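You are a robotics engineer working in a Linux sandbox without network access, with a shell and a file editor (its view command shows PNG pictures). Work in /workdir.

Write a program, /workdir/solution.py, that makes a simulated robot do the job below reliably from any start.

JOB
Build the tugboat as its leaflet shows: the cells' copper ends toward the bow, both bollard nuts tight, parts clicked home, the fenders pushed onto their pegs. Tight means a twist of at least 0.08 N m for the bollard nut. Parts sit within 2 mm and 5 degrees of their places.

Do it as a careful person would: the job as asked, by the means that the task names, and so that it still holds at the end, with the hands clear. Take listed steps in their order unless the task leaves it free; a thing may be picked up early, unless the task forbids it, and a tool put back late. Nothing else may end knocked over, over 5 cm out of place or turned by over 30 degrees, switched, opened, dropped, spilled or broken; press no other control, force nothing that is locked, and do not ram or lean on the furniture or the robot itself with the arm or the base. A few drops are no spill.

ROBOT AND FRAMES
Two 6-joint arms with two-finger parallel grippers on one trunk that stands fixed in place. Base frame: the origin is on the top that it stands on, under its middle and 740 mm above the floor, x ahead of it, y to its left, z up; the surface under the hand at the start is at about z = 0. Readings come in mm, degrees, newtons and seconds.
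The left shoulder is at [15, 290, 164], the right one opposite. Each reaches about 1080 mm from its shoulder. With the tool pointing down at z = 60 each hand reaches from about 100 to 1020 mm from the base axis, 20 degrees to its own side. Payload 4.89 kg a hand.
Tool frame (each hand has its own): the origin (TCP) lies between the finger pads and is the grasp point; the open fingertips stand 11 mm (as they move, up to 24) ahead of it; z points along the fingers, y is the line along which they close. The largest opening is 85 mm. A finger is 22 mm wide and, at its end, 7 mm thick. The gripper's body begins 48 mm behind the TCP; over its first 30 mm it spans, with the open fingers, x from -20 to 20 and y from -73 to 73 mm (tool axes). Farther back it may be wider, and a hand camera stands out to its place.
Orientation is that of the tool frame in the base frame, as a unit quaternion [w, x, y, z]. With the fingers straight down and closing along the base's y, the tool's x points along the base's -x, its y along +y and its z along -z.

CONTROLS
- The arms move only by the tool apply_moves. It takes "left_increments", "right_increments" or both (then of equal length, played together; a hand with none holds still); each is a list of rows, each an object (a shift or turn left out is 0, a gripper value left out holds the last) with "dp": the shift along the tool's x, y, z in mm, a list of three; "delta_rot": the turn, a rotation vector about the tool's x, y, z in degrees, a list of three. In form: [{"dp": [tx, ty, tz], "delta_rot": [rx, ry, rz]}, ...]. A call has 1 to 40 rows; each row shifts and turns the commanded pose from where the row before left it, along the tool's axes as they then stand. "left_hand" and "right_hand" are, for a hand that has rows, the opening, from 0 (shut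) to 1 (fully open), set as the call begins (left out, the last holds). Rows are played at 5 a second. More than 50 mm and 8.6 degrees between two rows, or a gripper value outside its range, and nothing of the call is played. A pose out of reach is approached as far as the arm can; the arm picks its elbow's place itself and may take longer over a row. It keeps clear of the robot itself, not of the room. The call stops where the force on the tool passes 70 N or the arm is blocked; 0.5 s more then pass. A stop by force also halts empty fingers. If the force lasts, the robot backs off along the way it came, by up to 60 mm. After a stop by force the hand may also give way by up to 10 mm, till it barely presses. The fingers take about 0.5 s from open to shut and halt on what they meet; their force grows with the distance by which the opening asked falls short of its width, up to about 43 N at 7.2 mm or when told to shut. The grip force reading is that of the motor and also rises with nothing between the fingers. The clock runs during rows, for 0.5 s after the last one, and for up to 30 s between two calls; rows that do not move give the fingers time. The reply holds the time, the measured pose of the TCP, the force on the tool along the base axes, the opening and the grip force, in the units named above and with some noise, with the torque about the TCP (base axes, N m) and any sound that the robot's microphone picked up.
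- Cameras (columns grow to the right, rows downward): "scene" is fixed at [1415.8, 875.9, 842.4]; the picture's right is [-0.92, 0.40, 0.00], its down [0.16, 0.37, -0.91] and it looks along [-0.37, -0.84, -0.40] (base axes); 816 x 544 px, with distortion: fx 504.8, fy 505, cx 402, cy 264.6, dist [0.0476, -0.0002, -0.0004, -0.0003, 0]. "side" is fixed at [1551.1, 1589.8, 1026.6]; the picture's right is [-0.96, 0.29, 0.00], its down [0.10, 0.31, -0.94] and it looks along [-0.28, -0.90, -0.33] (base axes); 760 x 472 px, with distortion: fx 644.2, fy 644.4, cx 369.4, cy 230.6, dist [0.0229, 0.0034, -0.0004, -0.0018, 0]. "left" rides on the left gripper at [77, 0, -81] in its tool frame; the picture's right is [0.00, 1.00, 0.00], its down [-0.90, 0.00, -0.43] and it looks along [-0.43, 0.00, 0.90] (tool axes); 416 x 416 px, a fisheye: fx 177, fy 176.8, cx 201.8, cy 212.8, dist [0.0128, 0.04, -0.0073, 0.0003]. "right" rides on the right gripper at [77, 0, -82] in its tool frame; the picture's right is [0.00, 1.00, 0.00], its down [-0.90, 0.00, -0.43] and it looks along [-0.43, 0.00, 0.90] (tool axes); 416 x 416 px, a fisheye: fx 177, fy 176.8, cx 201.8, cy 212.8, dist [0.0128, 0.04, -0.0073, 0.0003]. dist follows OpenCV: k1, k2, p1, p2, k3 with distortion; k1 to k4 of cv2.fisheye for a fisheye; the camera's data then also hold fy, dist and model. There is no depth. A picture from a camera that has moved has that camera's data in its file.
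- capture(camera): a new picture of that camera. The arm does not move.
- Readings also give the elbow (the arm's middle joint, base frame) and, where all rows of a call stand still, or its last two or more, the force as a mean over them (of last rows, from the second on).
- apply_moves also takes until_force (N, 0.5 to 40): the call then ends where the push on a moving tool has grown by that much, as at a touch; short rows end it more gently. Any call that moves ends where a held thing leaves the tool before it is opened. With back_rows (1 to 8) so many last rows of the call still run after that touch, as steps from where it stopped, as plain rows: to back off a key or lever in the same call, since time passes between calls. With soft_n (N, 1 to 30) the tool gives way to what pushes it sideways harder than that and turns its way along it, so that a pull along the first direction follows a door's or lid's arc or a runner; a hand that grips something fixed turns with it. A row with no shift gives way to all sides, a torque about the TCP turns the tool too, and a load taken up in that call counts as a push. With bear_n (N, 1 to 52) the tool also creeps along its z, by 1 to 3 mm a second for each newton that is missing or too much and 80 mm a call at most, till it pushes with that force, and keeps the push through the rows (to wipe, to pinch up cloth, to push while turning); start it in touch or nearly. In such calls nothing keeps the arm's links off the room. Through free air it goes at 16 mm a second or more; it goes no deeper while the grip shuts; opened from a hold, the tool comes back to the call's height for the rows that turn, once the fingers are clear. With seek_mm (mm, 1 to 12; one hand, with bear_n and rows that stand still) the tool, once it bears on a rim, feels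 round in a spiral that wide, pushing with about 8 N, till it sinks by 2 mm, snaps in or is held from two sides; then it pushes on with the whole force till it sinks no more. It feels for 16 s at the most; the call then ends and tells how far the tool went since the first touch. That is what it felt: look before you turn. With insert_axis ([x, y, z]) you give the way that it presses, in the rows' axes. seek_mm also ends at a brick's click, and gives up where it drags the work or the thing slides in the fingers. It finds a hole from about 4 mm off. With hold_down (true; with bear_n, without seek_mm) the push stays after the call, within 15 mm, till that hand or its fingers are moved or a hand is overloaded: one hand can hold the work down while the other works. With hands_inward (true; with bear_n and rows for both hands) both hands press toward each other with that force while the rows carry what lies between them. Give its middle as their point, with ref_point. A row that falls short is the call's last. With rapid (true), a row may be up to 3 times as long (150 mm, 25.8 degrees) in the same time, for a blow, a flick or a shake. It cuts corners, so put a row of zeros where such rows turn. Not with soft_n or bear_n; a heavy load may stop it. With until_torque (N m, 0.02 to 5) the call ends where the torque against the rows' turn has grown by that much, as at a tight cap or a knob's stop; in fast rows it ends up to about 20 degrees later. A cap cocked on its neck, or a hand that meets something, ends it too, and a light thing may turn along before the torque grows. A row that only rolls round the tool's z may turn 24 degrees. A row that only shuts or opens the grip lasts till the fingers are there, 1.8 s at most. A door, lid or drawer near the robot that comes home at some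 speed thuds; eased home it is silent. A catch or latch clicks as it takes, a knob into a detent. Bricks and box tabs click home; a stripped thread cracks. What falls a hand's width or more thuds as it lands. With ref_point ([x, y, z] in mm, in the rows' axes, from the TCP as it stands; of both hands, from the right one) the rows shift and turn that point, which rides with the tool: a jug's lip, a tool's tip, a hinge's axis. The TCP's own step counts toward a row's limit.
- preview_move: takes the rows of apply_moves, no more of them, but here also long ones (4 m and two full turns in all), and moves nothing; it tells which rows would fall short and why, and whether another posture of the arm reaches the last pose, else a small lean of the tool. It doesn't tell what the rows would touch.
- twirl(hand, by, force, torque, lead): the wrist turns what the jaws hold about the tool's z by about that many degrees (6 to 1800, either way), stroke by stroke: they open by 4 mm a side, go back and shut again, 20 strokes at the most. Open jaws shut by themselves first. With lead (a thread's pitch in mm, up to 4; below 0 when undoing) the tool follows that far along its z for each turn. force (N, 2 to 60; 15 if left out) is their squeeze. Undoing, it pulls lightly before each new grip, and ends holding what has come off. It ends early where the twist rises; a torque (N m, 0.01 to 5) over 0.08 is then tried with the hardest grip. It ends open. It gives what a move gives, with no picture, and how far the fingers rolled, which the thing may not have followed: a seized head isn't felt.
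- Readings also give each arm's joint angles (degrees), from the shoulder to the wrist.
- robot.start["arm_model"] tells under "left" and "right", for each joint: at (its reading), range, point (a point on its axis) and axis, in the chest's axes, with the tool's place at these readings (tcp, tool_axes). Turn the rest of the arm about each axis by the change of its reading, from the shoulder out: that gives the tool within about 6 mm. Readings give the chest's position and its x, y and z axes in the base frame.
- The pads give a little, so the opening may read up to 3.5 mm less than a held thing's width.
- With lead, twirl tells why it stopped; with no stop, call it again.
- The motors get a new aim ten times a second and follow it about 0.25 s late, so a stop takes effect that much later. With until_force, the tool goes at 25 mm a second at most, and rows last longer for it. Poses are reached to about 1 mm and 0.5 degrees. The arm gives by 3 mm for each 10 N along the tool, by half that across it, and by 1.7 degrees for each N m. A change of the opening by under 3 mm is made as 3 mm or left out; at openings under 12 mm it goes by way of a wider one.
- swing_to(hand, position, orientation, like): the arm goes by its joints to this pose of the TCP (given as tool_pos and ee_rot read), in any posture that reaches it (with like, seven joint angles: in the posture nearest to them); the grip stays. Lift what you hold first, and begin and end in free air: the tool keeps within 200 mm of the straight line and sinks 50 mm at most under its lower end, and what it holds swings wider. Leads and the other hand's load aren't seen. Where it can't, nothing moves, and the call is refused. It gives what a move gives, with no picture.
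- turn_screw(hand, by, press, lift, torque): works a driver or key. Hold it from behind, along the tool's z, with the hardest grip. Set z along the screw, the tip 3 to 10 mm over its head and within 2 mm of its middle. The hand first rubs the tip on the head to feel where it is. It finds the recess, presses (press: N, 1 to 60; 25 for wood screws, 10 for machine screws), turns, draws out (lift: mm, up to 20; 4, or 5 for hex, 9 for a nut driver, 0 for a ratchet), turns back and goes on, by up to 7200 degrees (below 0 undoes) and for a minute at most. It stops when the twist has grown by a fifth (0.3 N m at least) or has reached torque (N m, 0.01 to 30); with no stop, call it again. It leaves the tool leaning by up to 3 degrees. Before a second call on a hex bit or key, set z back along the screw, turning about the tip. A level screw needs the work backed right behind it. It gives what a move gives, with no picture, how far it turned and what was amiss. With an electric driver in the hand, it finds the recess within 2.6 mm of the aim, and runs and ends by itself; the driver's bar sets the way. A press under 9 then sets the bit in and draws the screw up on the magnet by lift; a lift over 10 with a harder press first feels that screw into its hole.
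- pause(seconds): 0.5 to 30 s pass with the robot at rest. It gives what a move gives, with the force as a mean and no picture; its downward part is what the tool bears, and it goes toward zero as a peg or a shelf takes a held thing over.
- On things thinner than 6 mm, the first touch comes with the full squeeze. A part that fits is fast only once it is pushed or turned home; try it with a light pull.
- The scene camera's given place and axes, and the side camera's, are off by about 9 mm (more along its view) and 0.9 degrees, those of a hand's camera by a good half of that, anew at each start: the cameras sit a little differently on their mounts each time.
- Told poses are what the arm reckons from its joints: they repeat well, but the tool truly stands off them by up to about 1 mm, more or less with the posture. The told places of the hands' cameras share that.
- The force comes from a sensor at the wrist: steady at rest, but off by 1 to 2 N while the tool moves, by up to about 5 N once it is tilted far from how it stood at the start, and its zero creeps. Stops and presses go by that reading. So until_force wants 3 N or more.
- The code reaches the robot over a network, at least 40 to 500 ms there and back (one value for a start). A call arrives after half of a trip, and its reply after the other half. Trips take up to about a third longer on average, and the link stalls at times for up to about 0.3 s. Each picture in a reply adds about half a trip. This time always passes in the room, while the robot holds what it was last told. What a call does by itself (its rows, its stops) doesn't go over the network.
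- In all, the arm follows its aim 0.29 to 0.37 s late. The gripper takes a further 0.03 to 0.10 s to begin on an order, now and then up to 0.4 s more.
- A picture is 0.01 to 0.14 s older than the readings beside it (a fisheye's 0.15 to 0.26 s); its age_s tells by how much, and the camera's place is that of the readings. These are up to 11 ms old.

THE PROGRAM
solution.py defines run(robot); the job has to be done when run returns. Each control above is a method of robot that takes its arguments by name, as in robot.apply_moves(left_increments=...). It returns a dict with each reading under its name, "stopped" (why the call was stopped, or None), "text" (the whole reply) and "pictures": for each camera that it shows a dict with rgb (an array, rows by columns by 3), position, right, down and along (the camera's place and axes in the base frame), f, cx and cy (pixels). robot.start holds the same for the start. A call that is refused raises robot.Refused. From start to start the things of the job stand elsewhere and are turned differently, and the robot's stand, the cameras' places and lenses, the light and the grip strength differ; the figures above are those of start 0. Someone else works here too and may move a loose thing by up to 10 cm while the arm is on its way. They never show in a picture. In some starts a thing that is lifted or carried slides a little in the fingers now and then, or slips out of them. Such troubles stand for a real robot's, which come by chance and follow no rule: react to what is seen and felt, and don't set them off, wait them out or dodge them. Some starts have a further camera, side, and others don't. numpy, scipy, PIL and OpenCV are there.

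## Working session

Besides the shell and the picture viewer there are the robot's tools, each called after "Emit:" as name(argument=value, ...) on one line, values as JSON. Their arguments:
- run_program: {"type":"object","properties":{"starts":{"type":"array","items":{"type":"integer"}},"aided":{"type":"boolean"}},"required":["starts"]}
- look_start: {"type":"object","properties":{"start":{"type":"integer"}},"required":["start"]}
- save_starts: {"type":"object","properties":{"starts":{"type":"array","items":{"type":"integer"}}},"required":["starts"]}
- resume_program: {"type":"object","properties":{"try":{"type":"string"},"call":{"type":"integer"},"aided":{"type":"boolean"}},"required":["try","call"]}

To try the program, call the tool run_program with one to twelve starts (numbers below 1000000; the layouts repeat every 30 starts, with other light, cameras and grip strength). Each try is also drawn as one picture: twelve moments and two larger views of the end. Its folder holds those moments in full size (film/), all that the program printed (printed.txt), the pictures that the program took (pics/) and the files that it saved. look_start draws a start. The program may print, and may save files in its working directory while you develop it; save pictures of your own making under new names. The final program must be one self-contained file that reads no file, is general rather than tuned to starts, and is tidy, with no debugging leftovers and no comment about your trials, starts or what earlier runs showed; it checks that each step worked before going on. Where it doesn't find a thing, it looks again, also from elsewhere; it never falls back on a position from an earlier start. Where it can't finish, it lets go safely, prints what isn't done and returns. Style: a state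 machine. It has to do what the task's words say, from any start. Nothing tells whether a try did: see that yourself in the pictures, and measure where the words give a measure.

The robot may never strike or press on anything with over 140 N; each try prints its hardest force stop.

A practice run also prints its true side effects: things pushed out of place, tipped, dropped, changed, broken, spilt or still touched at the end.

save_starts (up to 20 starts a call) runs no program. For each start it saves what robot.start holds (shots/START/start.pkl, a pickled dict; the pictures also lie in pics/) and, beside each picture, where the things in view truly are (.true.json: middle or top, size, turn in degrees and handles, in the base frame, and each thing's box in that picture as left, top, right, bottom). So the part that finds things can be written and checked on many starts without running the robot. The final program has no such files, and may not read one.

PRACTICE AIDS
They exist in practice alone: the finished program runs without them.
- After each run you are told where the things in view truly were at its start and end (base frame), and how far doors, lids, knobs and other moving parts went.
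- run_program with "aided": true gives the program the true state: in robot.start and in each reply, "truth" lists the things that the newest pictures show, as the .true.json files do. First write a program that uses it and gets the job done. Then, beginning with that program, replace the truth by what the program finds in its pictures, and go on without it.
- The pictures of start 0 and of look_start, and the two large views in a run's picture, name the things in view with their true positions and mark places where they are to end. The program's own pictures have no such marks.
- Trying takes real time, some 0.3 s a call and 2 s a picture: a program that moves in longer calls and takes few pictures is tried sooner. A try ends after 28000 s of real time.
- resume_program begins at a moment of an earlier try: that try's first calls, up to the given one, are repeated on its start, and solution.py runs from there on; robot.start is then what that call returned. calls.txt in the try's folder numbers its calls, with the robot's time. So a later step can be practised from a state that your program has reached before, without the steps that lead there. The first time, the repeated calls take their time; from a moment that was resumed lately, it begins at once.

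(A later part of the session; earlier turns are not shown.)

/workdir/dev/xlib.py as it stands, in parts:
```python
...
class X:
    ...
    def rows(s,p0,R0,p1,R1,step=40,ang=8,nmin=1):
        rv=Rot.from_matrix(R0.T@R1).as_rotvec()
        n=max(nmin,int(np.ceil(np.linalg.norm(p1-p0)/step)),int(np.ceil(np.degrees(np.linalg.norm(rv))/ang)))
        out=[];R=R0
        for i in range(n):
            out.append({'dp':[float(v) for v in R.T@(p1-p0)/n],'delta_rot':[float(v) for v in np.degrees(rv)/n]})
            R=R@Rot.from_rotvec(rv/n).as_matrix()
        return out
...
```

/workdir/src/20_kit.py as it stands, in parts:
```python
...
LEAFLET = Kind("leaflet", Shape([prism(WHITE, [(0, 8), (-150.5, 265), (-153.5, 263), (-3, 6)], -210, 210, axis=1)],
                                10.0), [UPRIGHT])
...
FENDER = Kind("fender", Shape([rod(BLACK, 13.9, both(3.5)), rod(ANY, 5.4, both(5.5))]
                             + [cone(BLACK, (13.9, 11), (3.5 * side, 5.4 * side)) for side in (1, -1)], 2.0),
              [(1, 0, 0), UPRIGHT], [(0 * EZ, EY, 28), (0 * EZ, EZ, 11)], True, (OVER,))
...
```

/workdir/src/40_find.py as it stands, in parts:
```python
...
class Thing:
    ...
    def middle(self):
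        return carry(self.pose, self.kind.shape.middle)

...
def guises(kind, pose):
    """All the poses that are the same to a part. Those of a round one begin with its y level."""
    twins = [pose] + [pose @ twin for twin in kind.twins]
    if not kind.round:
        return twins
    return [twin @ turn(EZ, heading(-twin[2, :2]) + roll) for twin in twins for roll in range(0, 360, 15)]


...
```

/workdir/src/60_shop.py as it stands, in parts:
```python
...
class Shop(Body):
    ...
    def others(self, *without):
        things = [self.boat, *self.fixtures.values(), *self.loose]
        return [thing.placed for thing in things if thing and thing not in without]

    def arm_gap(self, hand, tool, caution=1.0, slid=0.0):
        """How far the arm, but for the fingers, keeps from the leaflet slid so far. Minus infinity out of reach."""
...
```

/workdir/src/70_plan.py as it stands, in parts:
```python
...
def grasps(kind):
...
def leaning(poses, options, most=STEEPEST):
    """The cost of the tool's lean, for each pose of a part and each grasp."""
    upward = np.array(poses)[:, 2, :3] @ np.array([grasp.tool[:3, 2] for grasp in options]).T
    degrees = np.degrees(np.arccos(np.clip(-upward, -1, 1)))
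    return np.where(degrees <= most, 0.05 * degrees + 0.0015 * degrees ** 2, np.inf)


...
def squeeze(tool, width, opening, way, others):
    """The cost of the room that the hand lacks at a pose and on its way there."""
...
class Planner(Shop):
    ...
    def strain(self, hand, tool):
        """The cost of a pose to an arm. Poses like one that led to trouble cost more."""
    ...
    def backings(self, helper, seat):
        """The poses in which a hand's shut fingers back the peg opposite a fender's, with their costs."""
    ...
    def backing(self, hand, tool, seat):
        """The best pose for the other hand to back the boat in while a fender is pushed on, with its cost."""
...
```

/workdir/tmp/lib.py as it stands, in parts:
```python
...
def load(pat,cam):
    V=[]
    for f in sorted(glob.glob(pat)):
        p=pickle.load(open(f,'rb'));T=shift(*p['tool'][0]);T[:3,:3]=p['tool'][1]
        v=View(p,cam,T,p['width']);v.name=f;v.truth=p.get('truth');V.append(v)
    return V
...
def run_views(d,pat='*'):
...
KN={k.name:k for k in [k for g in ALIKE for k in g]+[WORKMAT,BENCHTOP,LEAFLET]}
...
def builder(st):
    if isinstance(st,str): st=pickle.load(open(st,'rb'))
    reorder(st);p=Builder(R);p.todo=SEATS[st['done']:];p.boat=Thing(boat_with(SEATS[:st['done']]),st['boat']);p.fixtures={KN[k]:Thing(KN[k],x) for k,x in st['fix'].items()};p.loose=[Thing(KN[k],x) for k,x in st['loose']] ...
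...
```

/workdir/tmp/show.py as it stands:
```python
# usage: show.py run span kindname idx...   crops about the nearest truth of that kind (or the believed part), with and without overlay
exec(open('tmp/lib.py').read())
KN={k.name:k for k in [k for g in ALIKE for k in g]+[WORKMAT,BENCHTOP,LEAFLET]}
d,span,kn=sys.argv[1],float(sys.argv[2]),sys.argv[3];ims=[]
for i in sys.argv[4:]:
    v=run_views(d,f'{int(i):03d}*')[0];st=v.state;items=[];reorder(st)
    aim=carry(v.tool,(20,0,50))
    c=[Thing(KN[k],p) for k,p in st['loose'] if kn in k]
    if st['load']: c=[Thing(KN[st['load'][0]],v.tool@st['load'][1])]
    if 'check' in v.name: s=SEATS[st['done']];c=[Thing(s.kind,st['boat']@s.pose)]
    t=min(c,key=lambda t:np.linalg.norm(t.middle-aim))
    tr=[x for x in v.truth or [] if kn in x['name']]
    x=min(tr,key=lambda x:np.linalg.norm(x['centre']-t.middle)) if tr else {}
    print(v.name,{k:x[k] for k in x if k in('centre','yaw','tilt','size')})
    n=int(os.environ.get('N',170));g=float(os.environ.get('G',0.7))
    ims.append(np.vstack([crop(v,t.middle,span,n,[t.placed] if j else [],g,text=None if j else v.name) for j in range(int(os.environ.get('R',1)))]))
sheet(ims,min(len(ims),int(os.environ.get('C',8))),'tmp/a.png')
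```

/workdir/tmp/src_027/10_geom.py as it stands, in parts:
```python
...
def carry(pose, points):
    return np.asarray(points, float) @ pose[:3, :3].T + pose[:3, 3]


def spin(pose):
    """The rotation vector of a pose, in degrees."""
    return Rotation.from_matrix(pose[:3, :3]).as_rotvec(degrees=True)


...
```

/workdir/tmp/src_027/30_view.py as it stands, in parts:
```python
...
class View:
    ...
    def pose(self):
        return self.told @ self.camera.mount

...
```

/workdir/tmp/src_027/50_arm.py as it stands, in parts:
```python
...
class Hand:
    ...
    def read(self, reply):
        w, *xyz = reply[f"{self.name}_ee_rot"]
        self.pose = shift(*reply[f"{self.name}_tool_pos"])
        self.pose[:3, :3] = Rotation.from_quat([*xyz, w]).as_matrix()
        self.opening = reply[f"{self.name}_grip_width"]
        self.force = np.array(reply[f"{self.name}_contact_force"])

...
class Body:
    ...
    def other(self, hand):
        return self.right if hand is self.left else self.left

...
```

```bash
cd /workdir; export OMP_NUM_THREADS=1 OPENBLAS_NUM_THREADS=1; grep -E "make_room|calibrate|put_leaf" runs/028_start129/trace.txt; awk '/== 17/{p=1} /== 18/{exit} p' runs/028_start129/trace.txt | cut -c1-190 | grep -v "^    ease"; cat > tmp/t14.py <<'E'
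exec(open('tmp/lib.py').read())
v=run_views('028_start129','222*')[0];p=builder(v.state);s=p.seat;print(s.name,p.boat.pose[:3,3],p.fixtures[LEAFLET].pose[:3,3])
part=[t for t in p.loose if t.kind is FENDER][0];others=p.others(part);way=p.boat.pose[:3,:3]@s.way
for h in p.hands:
    print(h.name,'backings by other',len(p.backings(p.other(h),s)),[round(c,1) for c,_ in p.backings(p.other(h),s)][:8])
    seen=set();rows=[]
    for g in grasps(FENDER):
        if g.cost>6.5: continue
        poses=guises(FENDER,p.boat.pose@s.pose);le=leaning(poses,[g],s.lean)[:,0]
        for l,po in zip(le,poses):
            if l<np.inf:
                T=po@g.tool;key=(g.width,round(T[2,2],2),round(T[0,2],1),round(T[1,2],1),round(T[0,0]),round(T[1,0]))
                if key in seen: continue
                seen.add(key)
                st=p.strain(h,T);sq=squeeze(T,g.width,g.width+6,way,others) if st<np.inf else np.inf
                b=p.backing(h,T,s)[0] if st<np.inf else np.inf
                rows.append((st+b+l,g.width,T[:3,2].round(2).tolist(),T[:3,0].round(1).tolist(),round(p.arm_gap(h,T),1),round(st,1),round(sq,1),round(b,1)))
    for r in sorted(rows,key=lambda r:r[0])[:8]: print('  ',r)
E
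timeout 500 python tmp/t14.py
```

```text
  find_hull>calibrate v0 cpu10 
  calibrate>survey v4 cpu12 leaflet [306.4 -52.4] 7.5
  pick>make_room v74 cpu5 
  make_room>choose v74 cpu1 leaflet [290.8   4.8] 7.6
  put_leaflet_back>None v279 cpu0 leaflet [293.6 -51.7] 7.7
== 17 forward port fender call 919 t2116
  examine>pick v207 cpu2 fender [ 460.4 -365.7   27. ] up [-0.98, -0.2, -0.02] dtrue [ 0.6 -0.3 -0. ] tilt 90
    feel6 r at [ 468.8 -365.9   46.6] F[ 0.9 -0.1  0.3] w40.2  
    grip 0 -> w23.1 at [ 469.8 -365.4   47.6] F[1.2 0.1 0.4]
  pick>route v210 cpu12 r tilt 6 yaw 1 load [ 7.3  0.  21.4] ry [ -0. -97.  -0.]
  align>insert v211 cpu4 r tilt 16 yaw 178 load [ 7.3  0.  21.4] slip 0.05/0.64 [-0.4 -0.   1.7] [ 0.  -5.7  0. ] boat [ 468.6 -103.5] 89.8 dtrue [0.  0.  0.3]
    feel4.0 r err [-0.1 14.2 -0.5] F[ 0.5  0.4 -1.5] w26.2 row 3 (right hand): TOUCH 
    bear15.0 r err [-0.6 -5.1 -0.8] F[-12.9   0.5   0.1] w27.3  
  insert>check v213 cpu0 
  check>judge v213 cpu3 off [ 0.  1. -0.] 0.63 free [ 0.   0.5 -2.2] ang 0 0.64 boat [ 475.1 -103.4] 89.4 true [-0.2  1.8 -0.3]
aft port fender [ 475.15 -103.38    9.31] [290.83   4.8    0.  ]
left backings by other 37 [0.1, 0.1, 0.1, 0.1, 0.3, 0.3, 0.3, 0.5]
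   (np.float64(1.3508861944897366), 28, [0.13, -0.0, -0.99], [-1.0, 0.0, -0.1], np.float64(54.4), np.float64(0.6), inf, 0.3)
   (np.float64(1.9790238032989937), 28, [0.26, -0.0, -0.97], [-1.0, 0.0, -0.3], np.float64(41.5), np.float64(0.6), inf, 0.3)
   (np.float64(2.1264400085366284), 28, [0.13, -0.26, -0.96], [-1.0, -0.0, -0.1], np.float64(54.8), np.float64(0.6), inf, 0.3)
   (np.float64(2.157079830808111), 28, [-0.0, -0.26, -0.97], [-1.0, 0.0, -0.0], np.float64(47.9), np.float64(0.6), inf, 0.5)
   (np.float64(2.1693372876003454), 28, [0.13, 0.26, -0.96], [-1.0, 0.0, -0.1], np.float64(43.7), np.float64(0.6), inf, 0.3)
   (np.float64(2.173885189157295), 11, [-0.0, -0.13, -0.99], [0.0, 1.0, -0.1], np.float64(48.6), np.float64(0.6), inf, np.float64(1.1))
   (np.float64(2.351192862195532), 11, [0.0, -0.0, -1.0], [0.0, 1.0, 0.0], np.float64(45.8), np.float64(0.6), inf, np.float64(1.8))
   (np.float64(2.3790238032989963), 28, [0.26, -0.0, -0.97], [1.0, -0.0, 0.3], np.float64(61.2), np.float64(0.6), inf, 0.7)
right backings by other 2 [np.float64(11.7), np.float64(11.7)]
   (np.float64(12.143261754127298), 28, [0.13, -0.0, -0.99], [-1.0, 0.0, -0.1], np.float64(59.7), 0.0, inf, np.float64(11.7))
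   (np.float64(12.77097047855035), 28, [0.0, 0.26, -0.97], [-1.0, 0.0, -0.0], np.float64(68.2), 0.0, inf, np.float64(11.7))
   (np.float64(12.77097047855035), 11, [0.0, 0.26, -0.97], [0.0, 1.0, 0.3], np.float64(68.3), 0.0, inf, np.float64(11.7))
   (np.float64(12.770970478550355), 11, [0.0, 0.26, -0.97], [-0.0, -1.0, -0.3], np.float64(68.3), 0.0, inf, np.float64(11.7))
   (np.float64(12.771515959412055), 28, [0.26, -0.0, -0.97], [-1.0, 0.0, -0.3], np.float64(28.7), 0.0, inf, np.float64(11.7))
   (np.float64(12.940264204628813), 28, [0.13, 0.26, -0.96], [-1.0, 0.0, -0.1], np.float64(50.9), 0.0, inf, np.float64(11.7))
   (np.float64(13.405686268553024), 28, [0.26, 0.25, -0.93], [-1.0, 0.1, -0.3], np.float64(16.0), 0.0, inf, np.float64(11.7))
   (np.float64(13.405686268553026), 28, [0.26, -0.25, -0.93], [-1.0, -0.1, -0.3], np.float64(43.0), 0.0, inf, np.float64(11.7))
```

```bash
cd /workdir; export OMP_NUM_THREADS=1 OPENBLAS_NUM_THREADS=1; awk '/== 8 /{p=1} /== 9 /{exit} p' runs/028_start120/trace.txt | cut -c1-170 | grep -vE "^    ease|recover|^== " | head -42; R=2 timeout 100 python tmp/show.py 028_start120 80 winch 109 110 111 112 116 120
```

```text
  examine>pick v105 cpu4 winch [635.1  88.   18.7] up [-1.0, 0.0, -0.07] dtrue [-1.1  1.   0.3] tilt 94
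    feel6 l at [635.   89.3  38. ] F[-0.4 -0.5  0.1] w42.0  
    grip 0 -> w30.0 at [635.   89.4  37.8] F[-0.2 -0.8  0.1]
  pick>route v108 cpu1 l tilt 4 yaw -79 load [-0.4  0.  19.2] ry [ 119.   -0. -135.]
    feel3.5 l at [618.2  39.   49.3] F[-0.6 -0.7  1.7] w30.0 row 5 (left hand): TOUCH 
  lay_down>examine v109 cpu1 
  examine>pick v109 cpu4 winch [615.1  37.8  21.6] up [-0.0, -0.0, 1.0] dtrue [0.9 3.2 2.4] tilt 56
    feel6 l at [614.7  38.3  43.2] F[-0.6  0.1  1.3] w41.6 row 6 (left hand): TOUCH 
  pick TROUBLE Trouble('the fingers met something over the winch') t1226 v112
  examine>pick v113 cpu4 winch [615.2  37.9  21.6] up [0.0, 0.0, 1.0] dtrue [0.8 3.1 2.4] tilt 56
    feel6 l at [615.3  38.2  49.7] F[1.3 0.2 1.4] w31.6 row 6 (left hand): TOUCH 
  pick TROUBLE Trouble('the fingers met something over the winch') t1253 v116
  examine>pick v117 cpu4 winch [615.6  37.6  21.6] up [0.0, -0.0, 1.0] dtrue [0.4 3.4 2.4] tilt 55
    feel6 r at [612.   33.4  43.6] F[-0.7 -0.7  0.7] w41.6 row 7 (right hand): TOUCH 
  pick TROUBLE Trouble('the fingers met something over the winch') t1283 v120
  examine>pick v121 cpu4 winch [615.4  37.6  21.6] up [-0.0, -0.0, 1.0] dtrue [0.6 3.4 2.4] tilt 55
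    feel6 r at [611.5  31.6  43.6] F[-0.7 -0.4  0.7] w41.6 row 7 (right hand): TOUCH 
  pick TROUBLE Trouble('the fingers met something over the winch') t1320 v124
  examine>pick v125 cpu4 winch [615.2  37.5  21.6] up [0.0, -0.0, 1.0] dtrue [0.8 3.5 2.4] tilt 55
    feel6 l at [614.8  37.8  43.2] F[0.1 0.  1.8] w42.0 row 6 (left hand): TOUCH 
  pick TROUBLE Trouble('the fingers met something over the winch') t1355 v128
  examine>pick v129 cpu4 winch [615.4  37.2  21.6] up [-0.0, -0.0, 1.0] dtrue [0.6 3.8 2.4] tilt 55
    feel6 l at [615.3  38.1  43. ] F[-0.2  0.   1.8] w42.0 row 6 (left hand): TOUCH 
  pick TROUBLE Trouble('the fingers met something over the winch') t1379 v132
  examine>pick v133 cpu4 winch [615.2  37.6  21.6] up [0.0, 0.0, 1.0] dtrue [0.8 3.4 2.4] tilt 55
    feel6 l at [615.8  37.9  49.6] F[-0.1  0.3  1.1] w31.6 row 6 (left hand): TOUCH 
  pick TROUBLE Trouble('the fingers met something over the winch') t1402 v136
  examine>pick v137 cpu4 winch [615.3  37.4  21.6] up [-0.0, -0.0, 1.0] dtrue [0.7 3.6 2.4] tilt 55
    feel6 r at [612.9  40.1  47.3] F[0.  0.3 0.8] w31.6 row 7 (right hand): TOUCH 
  pick TROUBLE Trouble('the fingers met something over the winch') t1431 v140
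  examine>pick v141 cpu4 winch [614.9  37.4  21.6] up [0.0, 0.0, 1.0] dtrue [1.1 3.6 2.4] tilt 54
    feel6 r at [611.9  40.1  46.9] F[-0.9  0.1 -0.6] w31.6 row 7 (right hand): TOUCH 
  pick TROUBLE Trouble('the fingers met something over the winch') t1468 v144
  examine>pick v145 cpu4 winch [618.2  45.6  21.6] up [-0.0, -0.0, 1.0] dtrue [-0.2  0.4  0.4] tilt 0
    feel6 r at [614.8  40.1  37.9] F[-0.6 -0.1 -0.4] w41.6  
    grip 0 -> w30.0 at [614.8  40.1  37.8] F[-0.5 -0.2 -0.1]
  pick>route v148 cpu1 r tilt 8 yaw 68 load [-4.   0.  16.9] ry [  -0. -172.   -0.]
  align>insert v149 cpu1 r tilt 7 yaw -93 load [-4.  -0.  16.9] slip 0.06/0.52 [-0.1  0.   0.1] [  0.  -10.5   0. ] boat [ 462.8 -104.4] 87.0 dtrue [-0.1  1.1  0.2]
    feel4.0 r err [ 0.3 -0.2  4.5] F[-1.  -0.1 -0.1] w30.0 row 3 (right hand): TOUCH 
    bear30.0 r err [ 0.5  0.2 -0.2] F[-5.4 -0.2 19.1] w30.0  {'heard': 'snap'}
  insert>check v151 cpu0 
  check>judge v151 cpu1 off [ 0.1  0.  -0. ] 0.42 free [ 0.2 -1.1 -0.2] ang 5 0.47 boat [ 463.2 -104. ] 87.1 true [ 0.  -0.7  0.7]
v109_l_examine {'centre': [616.0, 41.0, 24.0], 'size': [20.0, 30.0, 25.0], 'yaw': 61.0, 'tilt': 56}
v110_l_examine {'centre': [616.0, 41.0, 24.0], 'size': [20.0, 30.0, 25.0], 'yaw': 61.0, 'tilt': 56}
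v111_l_examine {'centre': [616.0, 41.0, 24.0], 'size': [20.0, 30.0, 25.0], 'yaw': 61.0, 'tilt': 56}
v112_l_pick {'centre': [616.0, 41.0, 24.0], 'size': [20.0, 30.0, 25.0], 'yaw': 61.0, 'tilt': 56}
v116_l_pick {'centre': [616.0, 41.0, 24.0], 'size': [20.0, 30.0, 25.0], 'yaw': 61.0, 'tilt': 56}
v120_r_pick {'centre': [616.0, 41.0, 24.0], 'size': [20.0, 30.0, 25.0], 'yaw': 61.0, 'tilt': 55}
```

View /workdir/tmp/a.png

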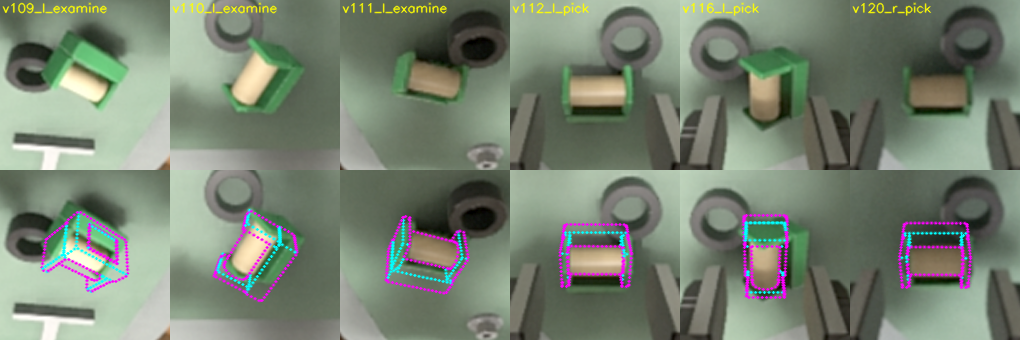

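```bash
cd /workdir; export OMP_NUM_THREADS=1 OPENBLAS_NUM_THREADS=1; cat > tmp/t14.py <<'E'
exec(open('tmp/lib.py').read())
v=run_views('028_start129','222*')[0];p=builder(v.state);s=p.seat
print([(t.kind.name,t.middle.round()) for t in p.loose])
for f in sorted(glob.glob('runs/028_start129/c*.st')):
    st=pickle.load(open(f,'rb'))
    if st['done'] in (0,3,6,7,8,12,15,18): print(os.path.basename(f),[(k,carry(x,KN[k].shape.middle).round().astype(int).tolist()) for k,x in st['loose'] if k in('nut','stack ring','fender','slug','motor','mast')])
print()
for f in sorted(glob.glob('runs/028_start120/c*.st')):
    st=pickle.load(open(f,'rb'))
    if st['done'] in (0,6,12,13): print(os.path.basename(f),[(k,carry(x,KN[k].shape.middle).round().astype(int).tolist()) for k,x in st['loose'] if k in('nut','stack ring','mast','roof')])
E
timeout 500 python tmp/t14.py; grep -A8 "^== 12" runs/028_start120/trace.txt | cut -c1-170 | head -14
```

```text
[('fender', array([ 527., -287.,   23.]))]
c0079_0.st [('fender', [411, -366, 26]), ('fender', [411, -306, 26]), ('fender', [460, -366, 26]), ('fender', [459, -305, 26]), ('mast', [592, 206, 16]), ('nut', [636, 59, 17]), ('slug', [455, -457, 10]), ('stack ring', [586, 106, 14]), ('motor', [582, -290, 17]), ('slug', [702, -127, 9]), ('nut', [719, 81, 8])]
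c0262_3.st [('fender', [411, -366, 26]), ('fender', [411, -306, 26]), ('fender', [460, -366, 26]), ('fender', [459, -305, 26]), ('mast', [592, 206, 16]), ('nut', [636, 59, 17]), ('stack ring', [586, 106, 14]), ('motor', [582, -290, 17]), ('nut', [719, 81, 8])]
c0280_3.st [('fender', [411, -366, 26]), ('fender', [411, -306, 26]), ('fender', [460, -366, 26]), ('fender', [459, -305, 26]), ('mast', [592, 206, 16]), ('nut', [636, 59, 17]), ('stack ring', [586, 106, 14]), ('motor', [582, -290, 17]), ('nut', [719, 81, 8])]
c0405_6.st [('fender', [411, -366, 26]), ('fender', [411, -306, 26]), ('fender', [460, -366, 26]), ('fender', [459, -305, 26]), ('mast', [592, 206, 16]), ('nut', [636, 59, 17]), ('stack ring', [586, 106, 14]), ('nut', [719, 81, 8])]
c0450_7.st [('fender', [411, -366, 26]), ('fender', [411, -306, 26]), ('fender', [460, -366, 26]), ('fender', [459, -305, 26]), ('mast', [592, 206, 16]), ('stack ring', [586, 106, 14]), ('nut', [719, 81, 8])]
c0533_8.st [('fender', [411, -366, 26]), ('fender', [411, -306, 26]), ('fender', [460, -366, 26]), ('fender', [459, -305, 26]), ('mast', [592, 206, 16]), ('stack ring', [586, 106, 14])]
c0717_12.st [('fender', [411, -366, 26]), ('fender', [411, -306, 26]), ('fender', [460, -366, 26]), ('fender', [459, -305, 26]), ('mast', [592, 206, 16]), ('stack ring', [586, 106, 14])]
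c0827_15.st [('fender', [411, -366, 26]), ('fender', [411, -306, 26]), ('fender', [460, -366, 26]), ('fender', [459, -305, 26])]
c0961_18.st [('fender', [459, -305, 26])]

c0073_0.st [('roof', [520, 171, 18]), ('mast', [700, 228, 7]), ('nut', [602, 40, 18]), ('nut', [636, 183, 17]), ('stack ring', [586, 105, 15])]
c0074_0.st [('roof', [520, 171, 18]), ('mast', [700, 228, 7]), ('nut', [602, 40, 18]), ('nut', [636, 183, 17]), ('stack ring', [586, 105, 15])]
c0083_0.st [('roof', [520, 171, 18]), ('mast', [700, 228, 7]), ('nut', [602, 40, 18]), ('nut', [636, 183, 17]), ('stack ring', [586, 105, 15])]
c0334_6.st [('roof', [520, 171, 18]), ('mast', [700, 228, 7]), ('nut', [602, 40, 18]), ('nut', [636, 183, 17]), ('stack ring', [586, 105, 15])]
c0748_12.st [('roof', [520, 171, 18]), ('mast', [700, 228, 7]), ('stack ring', [586, 105, 15])]
c0798_13.st [('roof', [520, 171, 18]), ('mast', [700, 228, 7])]
== 12 stack ring call 748 t1843
  examine>hunt v185 cpu1 stack ring [580.8 132.3  22.5] up [-0.97, -0.25, -0.02]
  hunt>examine v188 cpu2 stack ring [593.3  24.3  14.4] up [-0.01, 0.0, 1.0]
  examine>pick v192 cpu2 stack ring [593.   24.6  14.7] up [0.0, -0.0, 1.0]
    feel6 l at [593.   24.2  35.6] F[0.3 0.1 0.2] w38.8  
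    grip 0 -> w26.4 at [593.   24.2  35.6] F[ 0.1 -0.1  0.8]
  pick>route v195 cpu0 l tilt 0 yaw 127 load [-0.3  0.  20.9] ry [  0. 180.   0.]
  align>insert v196 cpu2 l tilt 0 yaw -92 load [-0.3 -0.  20.9] slip 0.12/0.38 [-0.2 -0.  -0.9] [-0.   2.4  0. ] boat [ 466.1 -106.4] 86.9
    feel4.0 l err [0.2 0.1 5.4] F[-0.2  0.   0.7] w26.4 row 3 (left hand): TOUCH 
```

```bash
cd /workdir; export OMP_NUM_THREADS=1 OPENBLAS_NUM_THREADS=1; cat > tmp/t14.py <<'E'
exec(open('tmp/lib.py').read())
v=run_views('028_start129','222*')[0];p=builder(v.state);s=p.seat
part=[t for t in p.loose if t.kind is FENDER][0];others=p.others(part);way=p.boat.pose[:3,:3]@s.way
print(spin(p.boat.pose),{k.name:(t.pose[:3,3].round(1),spin(t.pose).round(1)) for k,t in p.fixtures.items()})
t0=time.process_time()
for h in p.hands:
    rows=[]
    for g in grasps(FENDER):
        if g.opening-g.width<12 or g.cost>8: continue
        poses=guises(FENDER,p.boat.pose@s.pose);le=leaning(poses,[g],s.lean)[:,0]
        if le.min()==np.inf: continue
        for l,po in list(zip(le,poses))[:24]:
            if l<np.inf:
                T=po@g.tool
                if squeeze(T,g.width,g.width+6,way,others)<np.inf:
                    rows.append((round(float(p.strain(h,T)),1),g.width,round(g.cost,1),T[:3,2].round(2).tolist(),T[:3,0].round(1).tolist(),round(float(p.arm_gap(h,T)),1),round(float(p.backing(h,T,s)[0]),1),round(squeeze(T,g.width,g.width+6,way,others),1)))
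        if time.process_time()-t0>200: break
    t0=time.process_time()
    print(h.name,len(rows));
    for r in sorted(rows,key=lambda r:(r[0]+r[6]+r[7],r[0]))[:12]: print('  ',r)
E
timeout 560 python tmp/t14.py
```

```text
[ 0.   -0.01 89.38] {'mat': (array([ 520.3, -111.4,    9. ]), array([0., 0., 0.])), 'bench': (array([ 720.1, -109. ,   -0. ]), array([0. , 0. , 0.2])), 'leaflet': (array([290.8,   4.8,   0. ]), array([0. , 0. , 7.6]))}
left 232
   (0.6, 28, 5.3, [0.26, -0.25, -0.93], [-1.0, -0.1, -0.3], 36.2, 0.1, 0.0)
   (0.6, 28, 4.2, [0.26, -0.25, -0.93], [-1.0, -0.1, -0.3], 35.8, 0.1, 0.0)
   (0.6, 28, 3.4, [0.26, -0.25, -0.93], [-1.0, -0.1, -0.3], 35.1, 0.1, 0.0)
   (0.6, 28, 5.3, [0.38, -0.24, -0.89], [0.9, 0.1, 0.4], 19.2, 0.1, 0.0)
   (0.6, 28, 5.3, [0.38, -0.0, -0.92], [0.9, -0.0, 0.4], 26.4, 0.1, 0.0)
   (0.6, 28, 4.2, [0.38, -0.0, -0.92], [0.9, -0.0, 0.4], 26.2, 0.1, 0.0)
   (0.6, 28, 3.4, [0.38, -0.0, -0.92], [0.9, -0.0, 0.4], 25.7, 0.1, 0.0)
   (0.6, 28, 5.3, [0.26, -0.25, -0.93], [-1.0, -0.1, -0.3], 36.2, 0.1, 0.0)
   (0.6, 28, 4.2, [0.26, -0.25, -0.93], [-1.0, -0.1, -0.3], 35.8, 0.1, 0.0)
   (0.6, 28, 3.4, [0.26, -0.25, -0.93], [-1.0, -0.1, -0.3], 35.1, 0.1, 0.0)
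   (0.6, 28, 5.3, [0.38, -0.0, -0.92], [0.9, -0.0, 0.4], 26.4, 0.1, 0.0)
   (0.6, 28, 5.3, [0.38, -0.24, -0.89], [0.9, 0.1, 0.4], 19.2, 0.1, 0.0)
right 232
   (0.0, 28, 5.3, [0.26, -0.0, -0.97], [-1.0, 0.0, -0.3], 22.2, 11.7, 0.0)
   (0.0, 28, 5.3, [0.26, -0.25, -0.93], [-1.0, -0.1, -0.3], 36.2, 11.7, 0.0)
   (0.0, 28, 4.2, [0.26, -0.0, -0.97], [-1.0, 0.0, -0.3], 21.8, 11.7, 0.0)
   (0.0, 28, 4.2, [0.26, -0.25, -0.93], [-1.0, -0.1, -0.3], 35.8, 11.7, 0.0)
   (0.0, 28, 3.4, [0.26, -0.0, -0.97], [-1.0, 0.0, -0.3], 21.2, 11.7, 0.0)
   (0.0, 28, 3.4, [0.26, -0.25, -0.93], [-1.0, -0.1, -0.3], 35.1, 11.7, 0.0)
   (0.0, 28, 2.9, [0.26, -0.0, -0.97], [-1.0, 0.0, -0.3], 20.1, 11.7, 0.0)
   (0.0, 28, 5.3, [0.13, -0.0, -0.99], [-1.0, 0.0, -0.1], 53.3, 11.7, 0.0)
   (0.0, 28, 4.2, [0.13, -0.0, -0.99], [-1.0, 0.0, -0.1], 52.8, 11.7, 0.0)
   (0.0, 28, 3.4, [0.13, -0.0, -0.99], [-1.0, 0.0, -0.1], 51.8, 11.7, 0.0)
   (0.0, 28, 2.9, [0.13, -0.0, -0.99], [-1.0, 0.0, -0.1], 50.3, 11.7, 0.0)
   (0.0, 28, 5.3, [0.26, -0.0, -0.97], [1.0, -0.0, 0.3], 22.2, 11.7, 0.0)
```

```bash
cd /workdir; grep -h -E "is_fast|FALSE" runs/028_start14[3479]/trace.txt | tr '\n' ';' | cut -c1-900; echo; awk '/== 1 /{p=1} /== 2 /{exit} p' runs/028_start147/trace.txt | cut -c1-170 | grep -vE "^    ease|recover|^== " | tail -22; awk '/== 4 /{p=1} /== 5 /{exit} p' runs/028_start149/trace.txt | cut -c1-170 | grep -vE "^    (ease|feel6|grip|misf)|recover|^== " | head -24
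```

```text
  FALSE ALARM;  FALSE ALARM;  FALSE ALARM;    is_fast True stays 0.27 comes 0.63;  FALSE ALARM;    is_fast True stays 0.53 comes 0.81;  FALSE ALARM;  FALSE ALARM;    is_fast True stays 0.09 comes 0.77;  FALSE ALARM;    is_fast True stays 0.66 comes 0.97;  FALSE ALARM;    is_fast True stays 0.50 comes 0.83;  FALSE ALARM;    is_fast True stays -0.08 comes 0.61;  FALSE ALARM;  FALSE ALARM;  FALSE ALARM;    is_fast True stays 0.02 comes 0.58;

  examine>pick v43 cpu3 nut [516.6 171.3  17.4] up [-0.0, -0.0, 1.0] dtrue [ 0.4 -0.3  0.6] tilt 0
    feel6 l at [516.5 171.5  37.6] F[-0.4  0.1  0.1] w31.2  
    grip 0 -> w18.5 at [516.5 171.5  37.7] F[-0.5  0.4  0.6]
  pick>route v46 cpu1 l tilt 0 yaw -144 load [ 0.   0.  20.3] ry [  0. 180.   0.]
  align>insert v47 cpu1 l tilt 0 yaw 100 load [ 0.  -0.  20.3] slip -0.01/0.44 [-0.4 -0.   0.2] [ 0.   7.4 -0. ] boat [408.1 -60.1] 90.1 dtrue [-0.3  0.1  0.3]
  DROP on stud
  hunt>examine v49 cpu10 nut [454.4 -80.   15. ] up [-1.0, 0.1, -0.02] dtrue [-45.4 113.   54. ] tilt 0
  examine>hunt v53 cpu2 nut [453.1 -77.3  14.3] up [-0.99, -0.16, -0.0] dtrue [-44.1 110.3  54.7] tilt 0
  hunt>examine v55 cpu10 nut [439.7  17.   18.3] up [-0.99, 0.06, -0.09] dtrue [-30.7  16.   50.7] tilt 0
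  examine>hunt v59 cpu2 stack ring [438.6  14.4  16.8] up [-0.93, -0.05, -0.36]
  hunt>examine v62 cpu10 nut [454.5 -31.5  15.7] up [-1.0, -0.01, -0.05] dtrue [-45.5  64.5  53.3] tilt 0
  examine>hunt v66 cpu2 nut [450.7 -41.7  21.8] up [-0.94, 0.34, -0.11] dtrue [-41.7  74.7  47.2] tilt 0
  hunt>examine v69 cpu5 nut [408.5  32.7  67.8] up [0.03, -0.12, 0.99] dtrue [0.5 0.3 1.2] tilt 0
    misfit [5.  0.9]
  examine>judge v73 cpu3 nut [408.5  33.2  68.5] up [-0.01, -0.01, 1.0] dtrue [ 0.5 -0.2  0.5] tilt 0
    feel4.0 r at [ 409.1 -134.5   82. ] F[-0.1  1.   0.3] w0.0 row 4 (right hand): TOUCH 
    bear10 r at [ 409.  -134.5   81.8] F[-1.9 -0.1 11.2] w0.0  
    twirl l err [-0.6  0.2  3.1] F[-0.1  0.2  0.4] w28.3  {'fingers rolled': 1080.0, 'strokes': 7}
    twirl l err [-0.2 -0.7  2.2] F[-0.8  0.1  0.2] w28.3  {'fingers rolled': 900.0, 'strokes': 6}
    twirl l err [ 0.2 -0.3  2.7] F[ 0.1  0.1 -0.1] w28.3 the twist at the wrist rose to the torque asked for {'fingers rolled': 286.0, 'strokes': 4}
  tighten>check v76 cpu1 
  check>judge v76 cpu1 off [-0.1  0.2 -1. ] 0.54 free [-0.3  0.5 -0.9] ang 4 0.55 boat [407.9 -59.5] 89.8 true [-0.5  0.2 -0.4]
  examine>pick v145 cpu5 wheelhouse [492.2 106.5  26. ] up [0.0, -0.0, 1.0] dtrue [ 0.8 -0.5 -0. ] tilt 0
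  pick>route v148 cpu1 l tilt 45 yaw -128 load [ 0.9 -0.1 13.1] ry [ 101. -101.  -42.]
    feel3.5 l at [450.2 139.4  39.2] F[0.6 1.9 0.2] w38.0 row 6 (left hand): TOUCH 
  lay_down>examine v149 cpu2 
  examine>pick v149 cpu6 wheelhouse [455.4 131.3  30.2] up [0.0, -1.0, -0.0] dtrue [-0.4 -0.3 -0.2] tilt 90
  pick>route v152 cpu1 l tilt 37 yaw -61 load [ 2.3  0.1 10.5] ry [41. 41. 83.]
    feel3.5 l at [460.9 130.8  34.1] F[ 0.9  2.4 -1. ] w38.0 row 6 (left hand): TOUCH 
  lay_down>examine v153 cpu2 
  examine>examine v153 cpu5 wheelhouse [460.6  98.   26. ] up [0.0, 0.0, -1.0] dtrue [ 0.4  0.  -0. ] tilt 180
  FLIPPED
  examine>pick v156 cpu5 wheelhouse [460.6  98.5  26.1] up [0.0, -0.0, 1.0] dtrue [ 0.4 -0.5 -0.1] tilt 180
  pick>route v159 cpu1 l tilt 0 yaw 90 load [ 0.1  0.1 13.9] ry [127. 127.   0.]
  align>insert v160 cpu1 l tilt 0 yaw -0 load [ 0.1  0.1 13.9] slip 0.16/0.19 [-0.1 -0.  -4.5] [ 7.6  0.  -0. ] boat [460.6 -57.1] 89.7 dtrue [ 0.3  0.2 -0. ]
    feel4.0 l err [0.2 0.1 5.8] F[1.7 0.2 0.2] w38.0 row 3 (left hand): TOUCH 
    bear30.0 l err [ 0.2 -0.5  5.8] F[-4.7  5.8 30.3] w38.0  
    bear30.0seek l err [-0.1 -1.5  5.8] F[2.6 3.2 7.2] w38.0  {'the left tool went since the first touch': [1.1, -0.1, 0.0]}
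    bear50.0 l err [-1.2 -1.7  5.2] F[-6.2  6.6 50. ] w38.0  
  insert TROUBLE Trouble('the wheelhouse does not go in') t1317 v162
    feel3.5 l at [508.9 100.1  39.4] F[1.3 0.8 0.4] w38.0 row 6 (left hand): TOUCH 
  lay_down>examine v162 cpu2 
  examine>pick v162 cpu5 wheelhouse [509.6  99.8  26. ] up [0.0, 0.0, -1.0] dtrue [-0.6 -0.8  0. ] tilt 180
  pick>route v165 cpu1 l tilt 37 yaw 120 load [ 1.3 -0.1 14.6] ry [ 29. -29. -86.]
    feel3.5 l at [466.8 133.5  40.9] F[ 2.2  2.2 -1.2] w38.0 row 6 (left hand): TOUCH 
  lay_down>examine v166 cpu2 
```

```bash
cd /workdir && ls && wc -l src/* && cat mk.sh
```

```text
dev
mk.sh
pics
runs
shots
solution.py
src
start0
tmp
    19 src/00_head.py
   208 src/10_geom.py
   219 src/20_kit.py
   390 src/30_view.py
   297 src/40_find.py
   185 src/50_arm.py
   120 src/60_shop.py
   278 src/70_plan.py
   623 src/80_states.py
  2339 total
#!/bin/bash
cd /workdir
if [ $# = 0 ]; then cat src/*.py | grep -v '  # DEV$' > solution.py; else cat src/*.py "$@" > solution.py; fi
python -m pyflakes solution.py 2>/dev/null; python -c "import ast;ast.parse(open('solution.py').read())"
```

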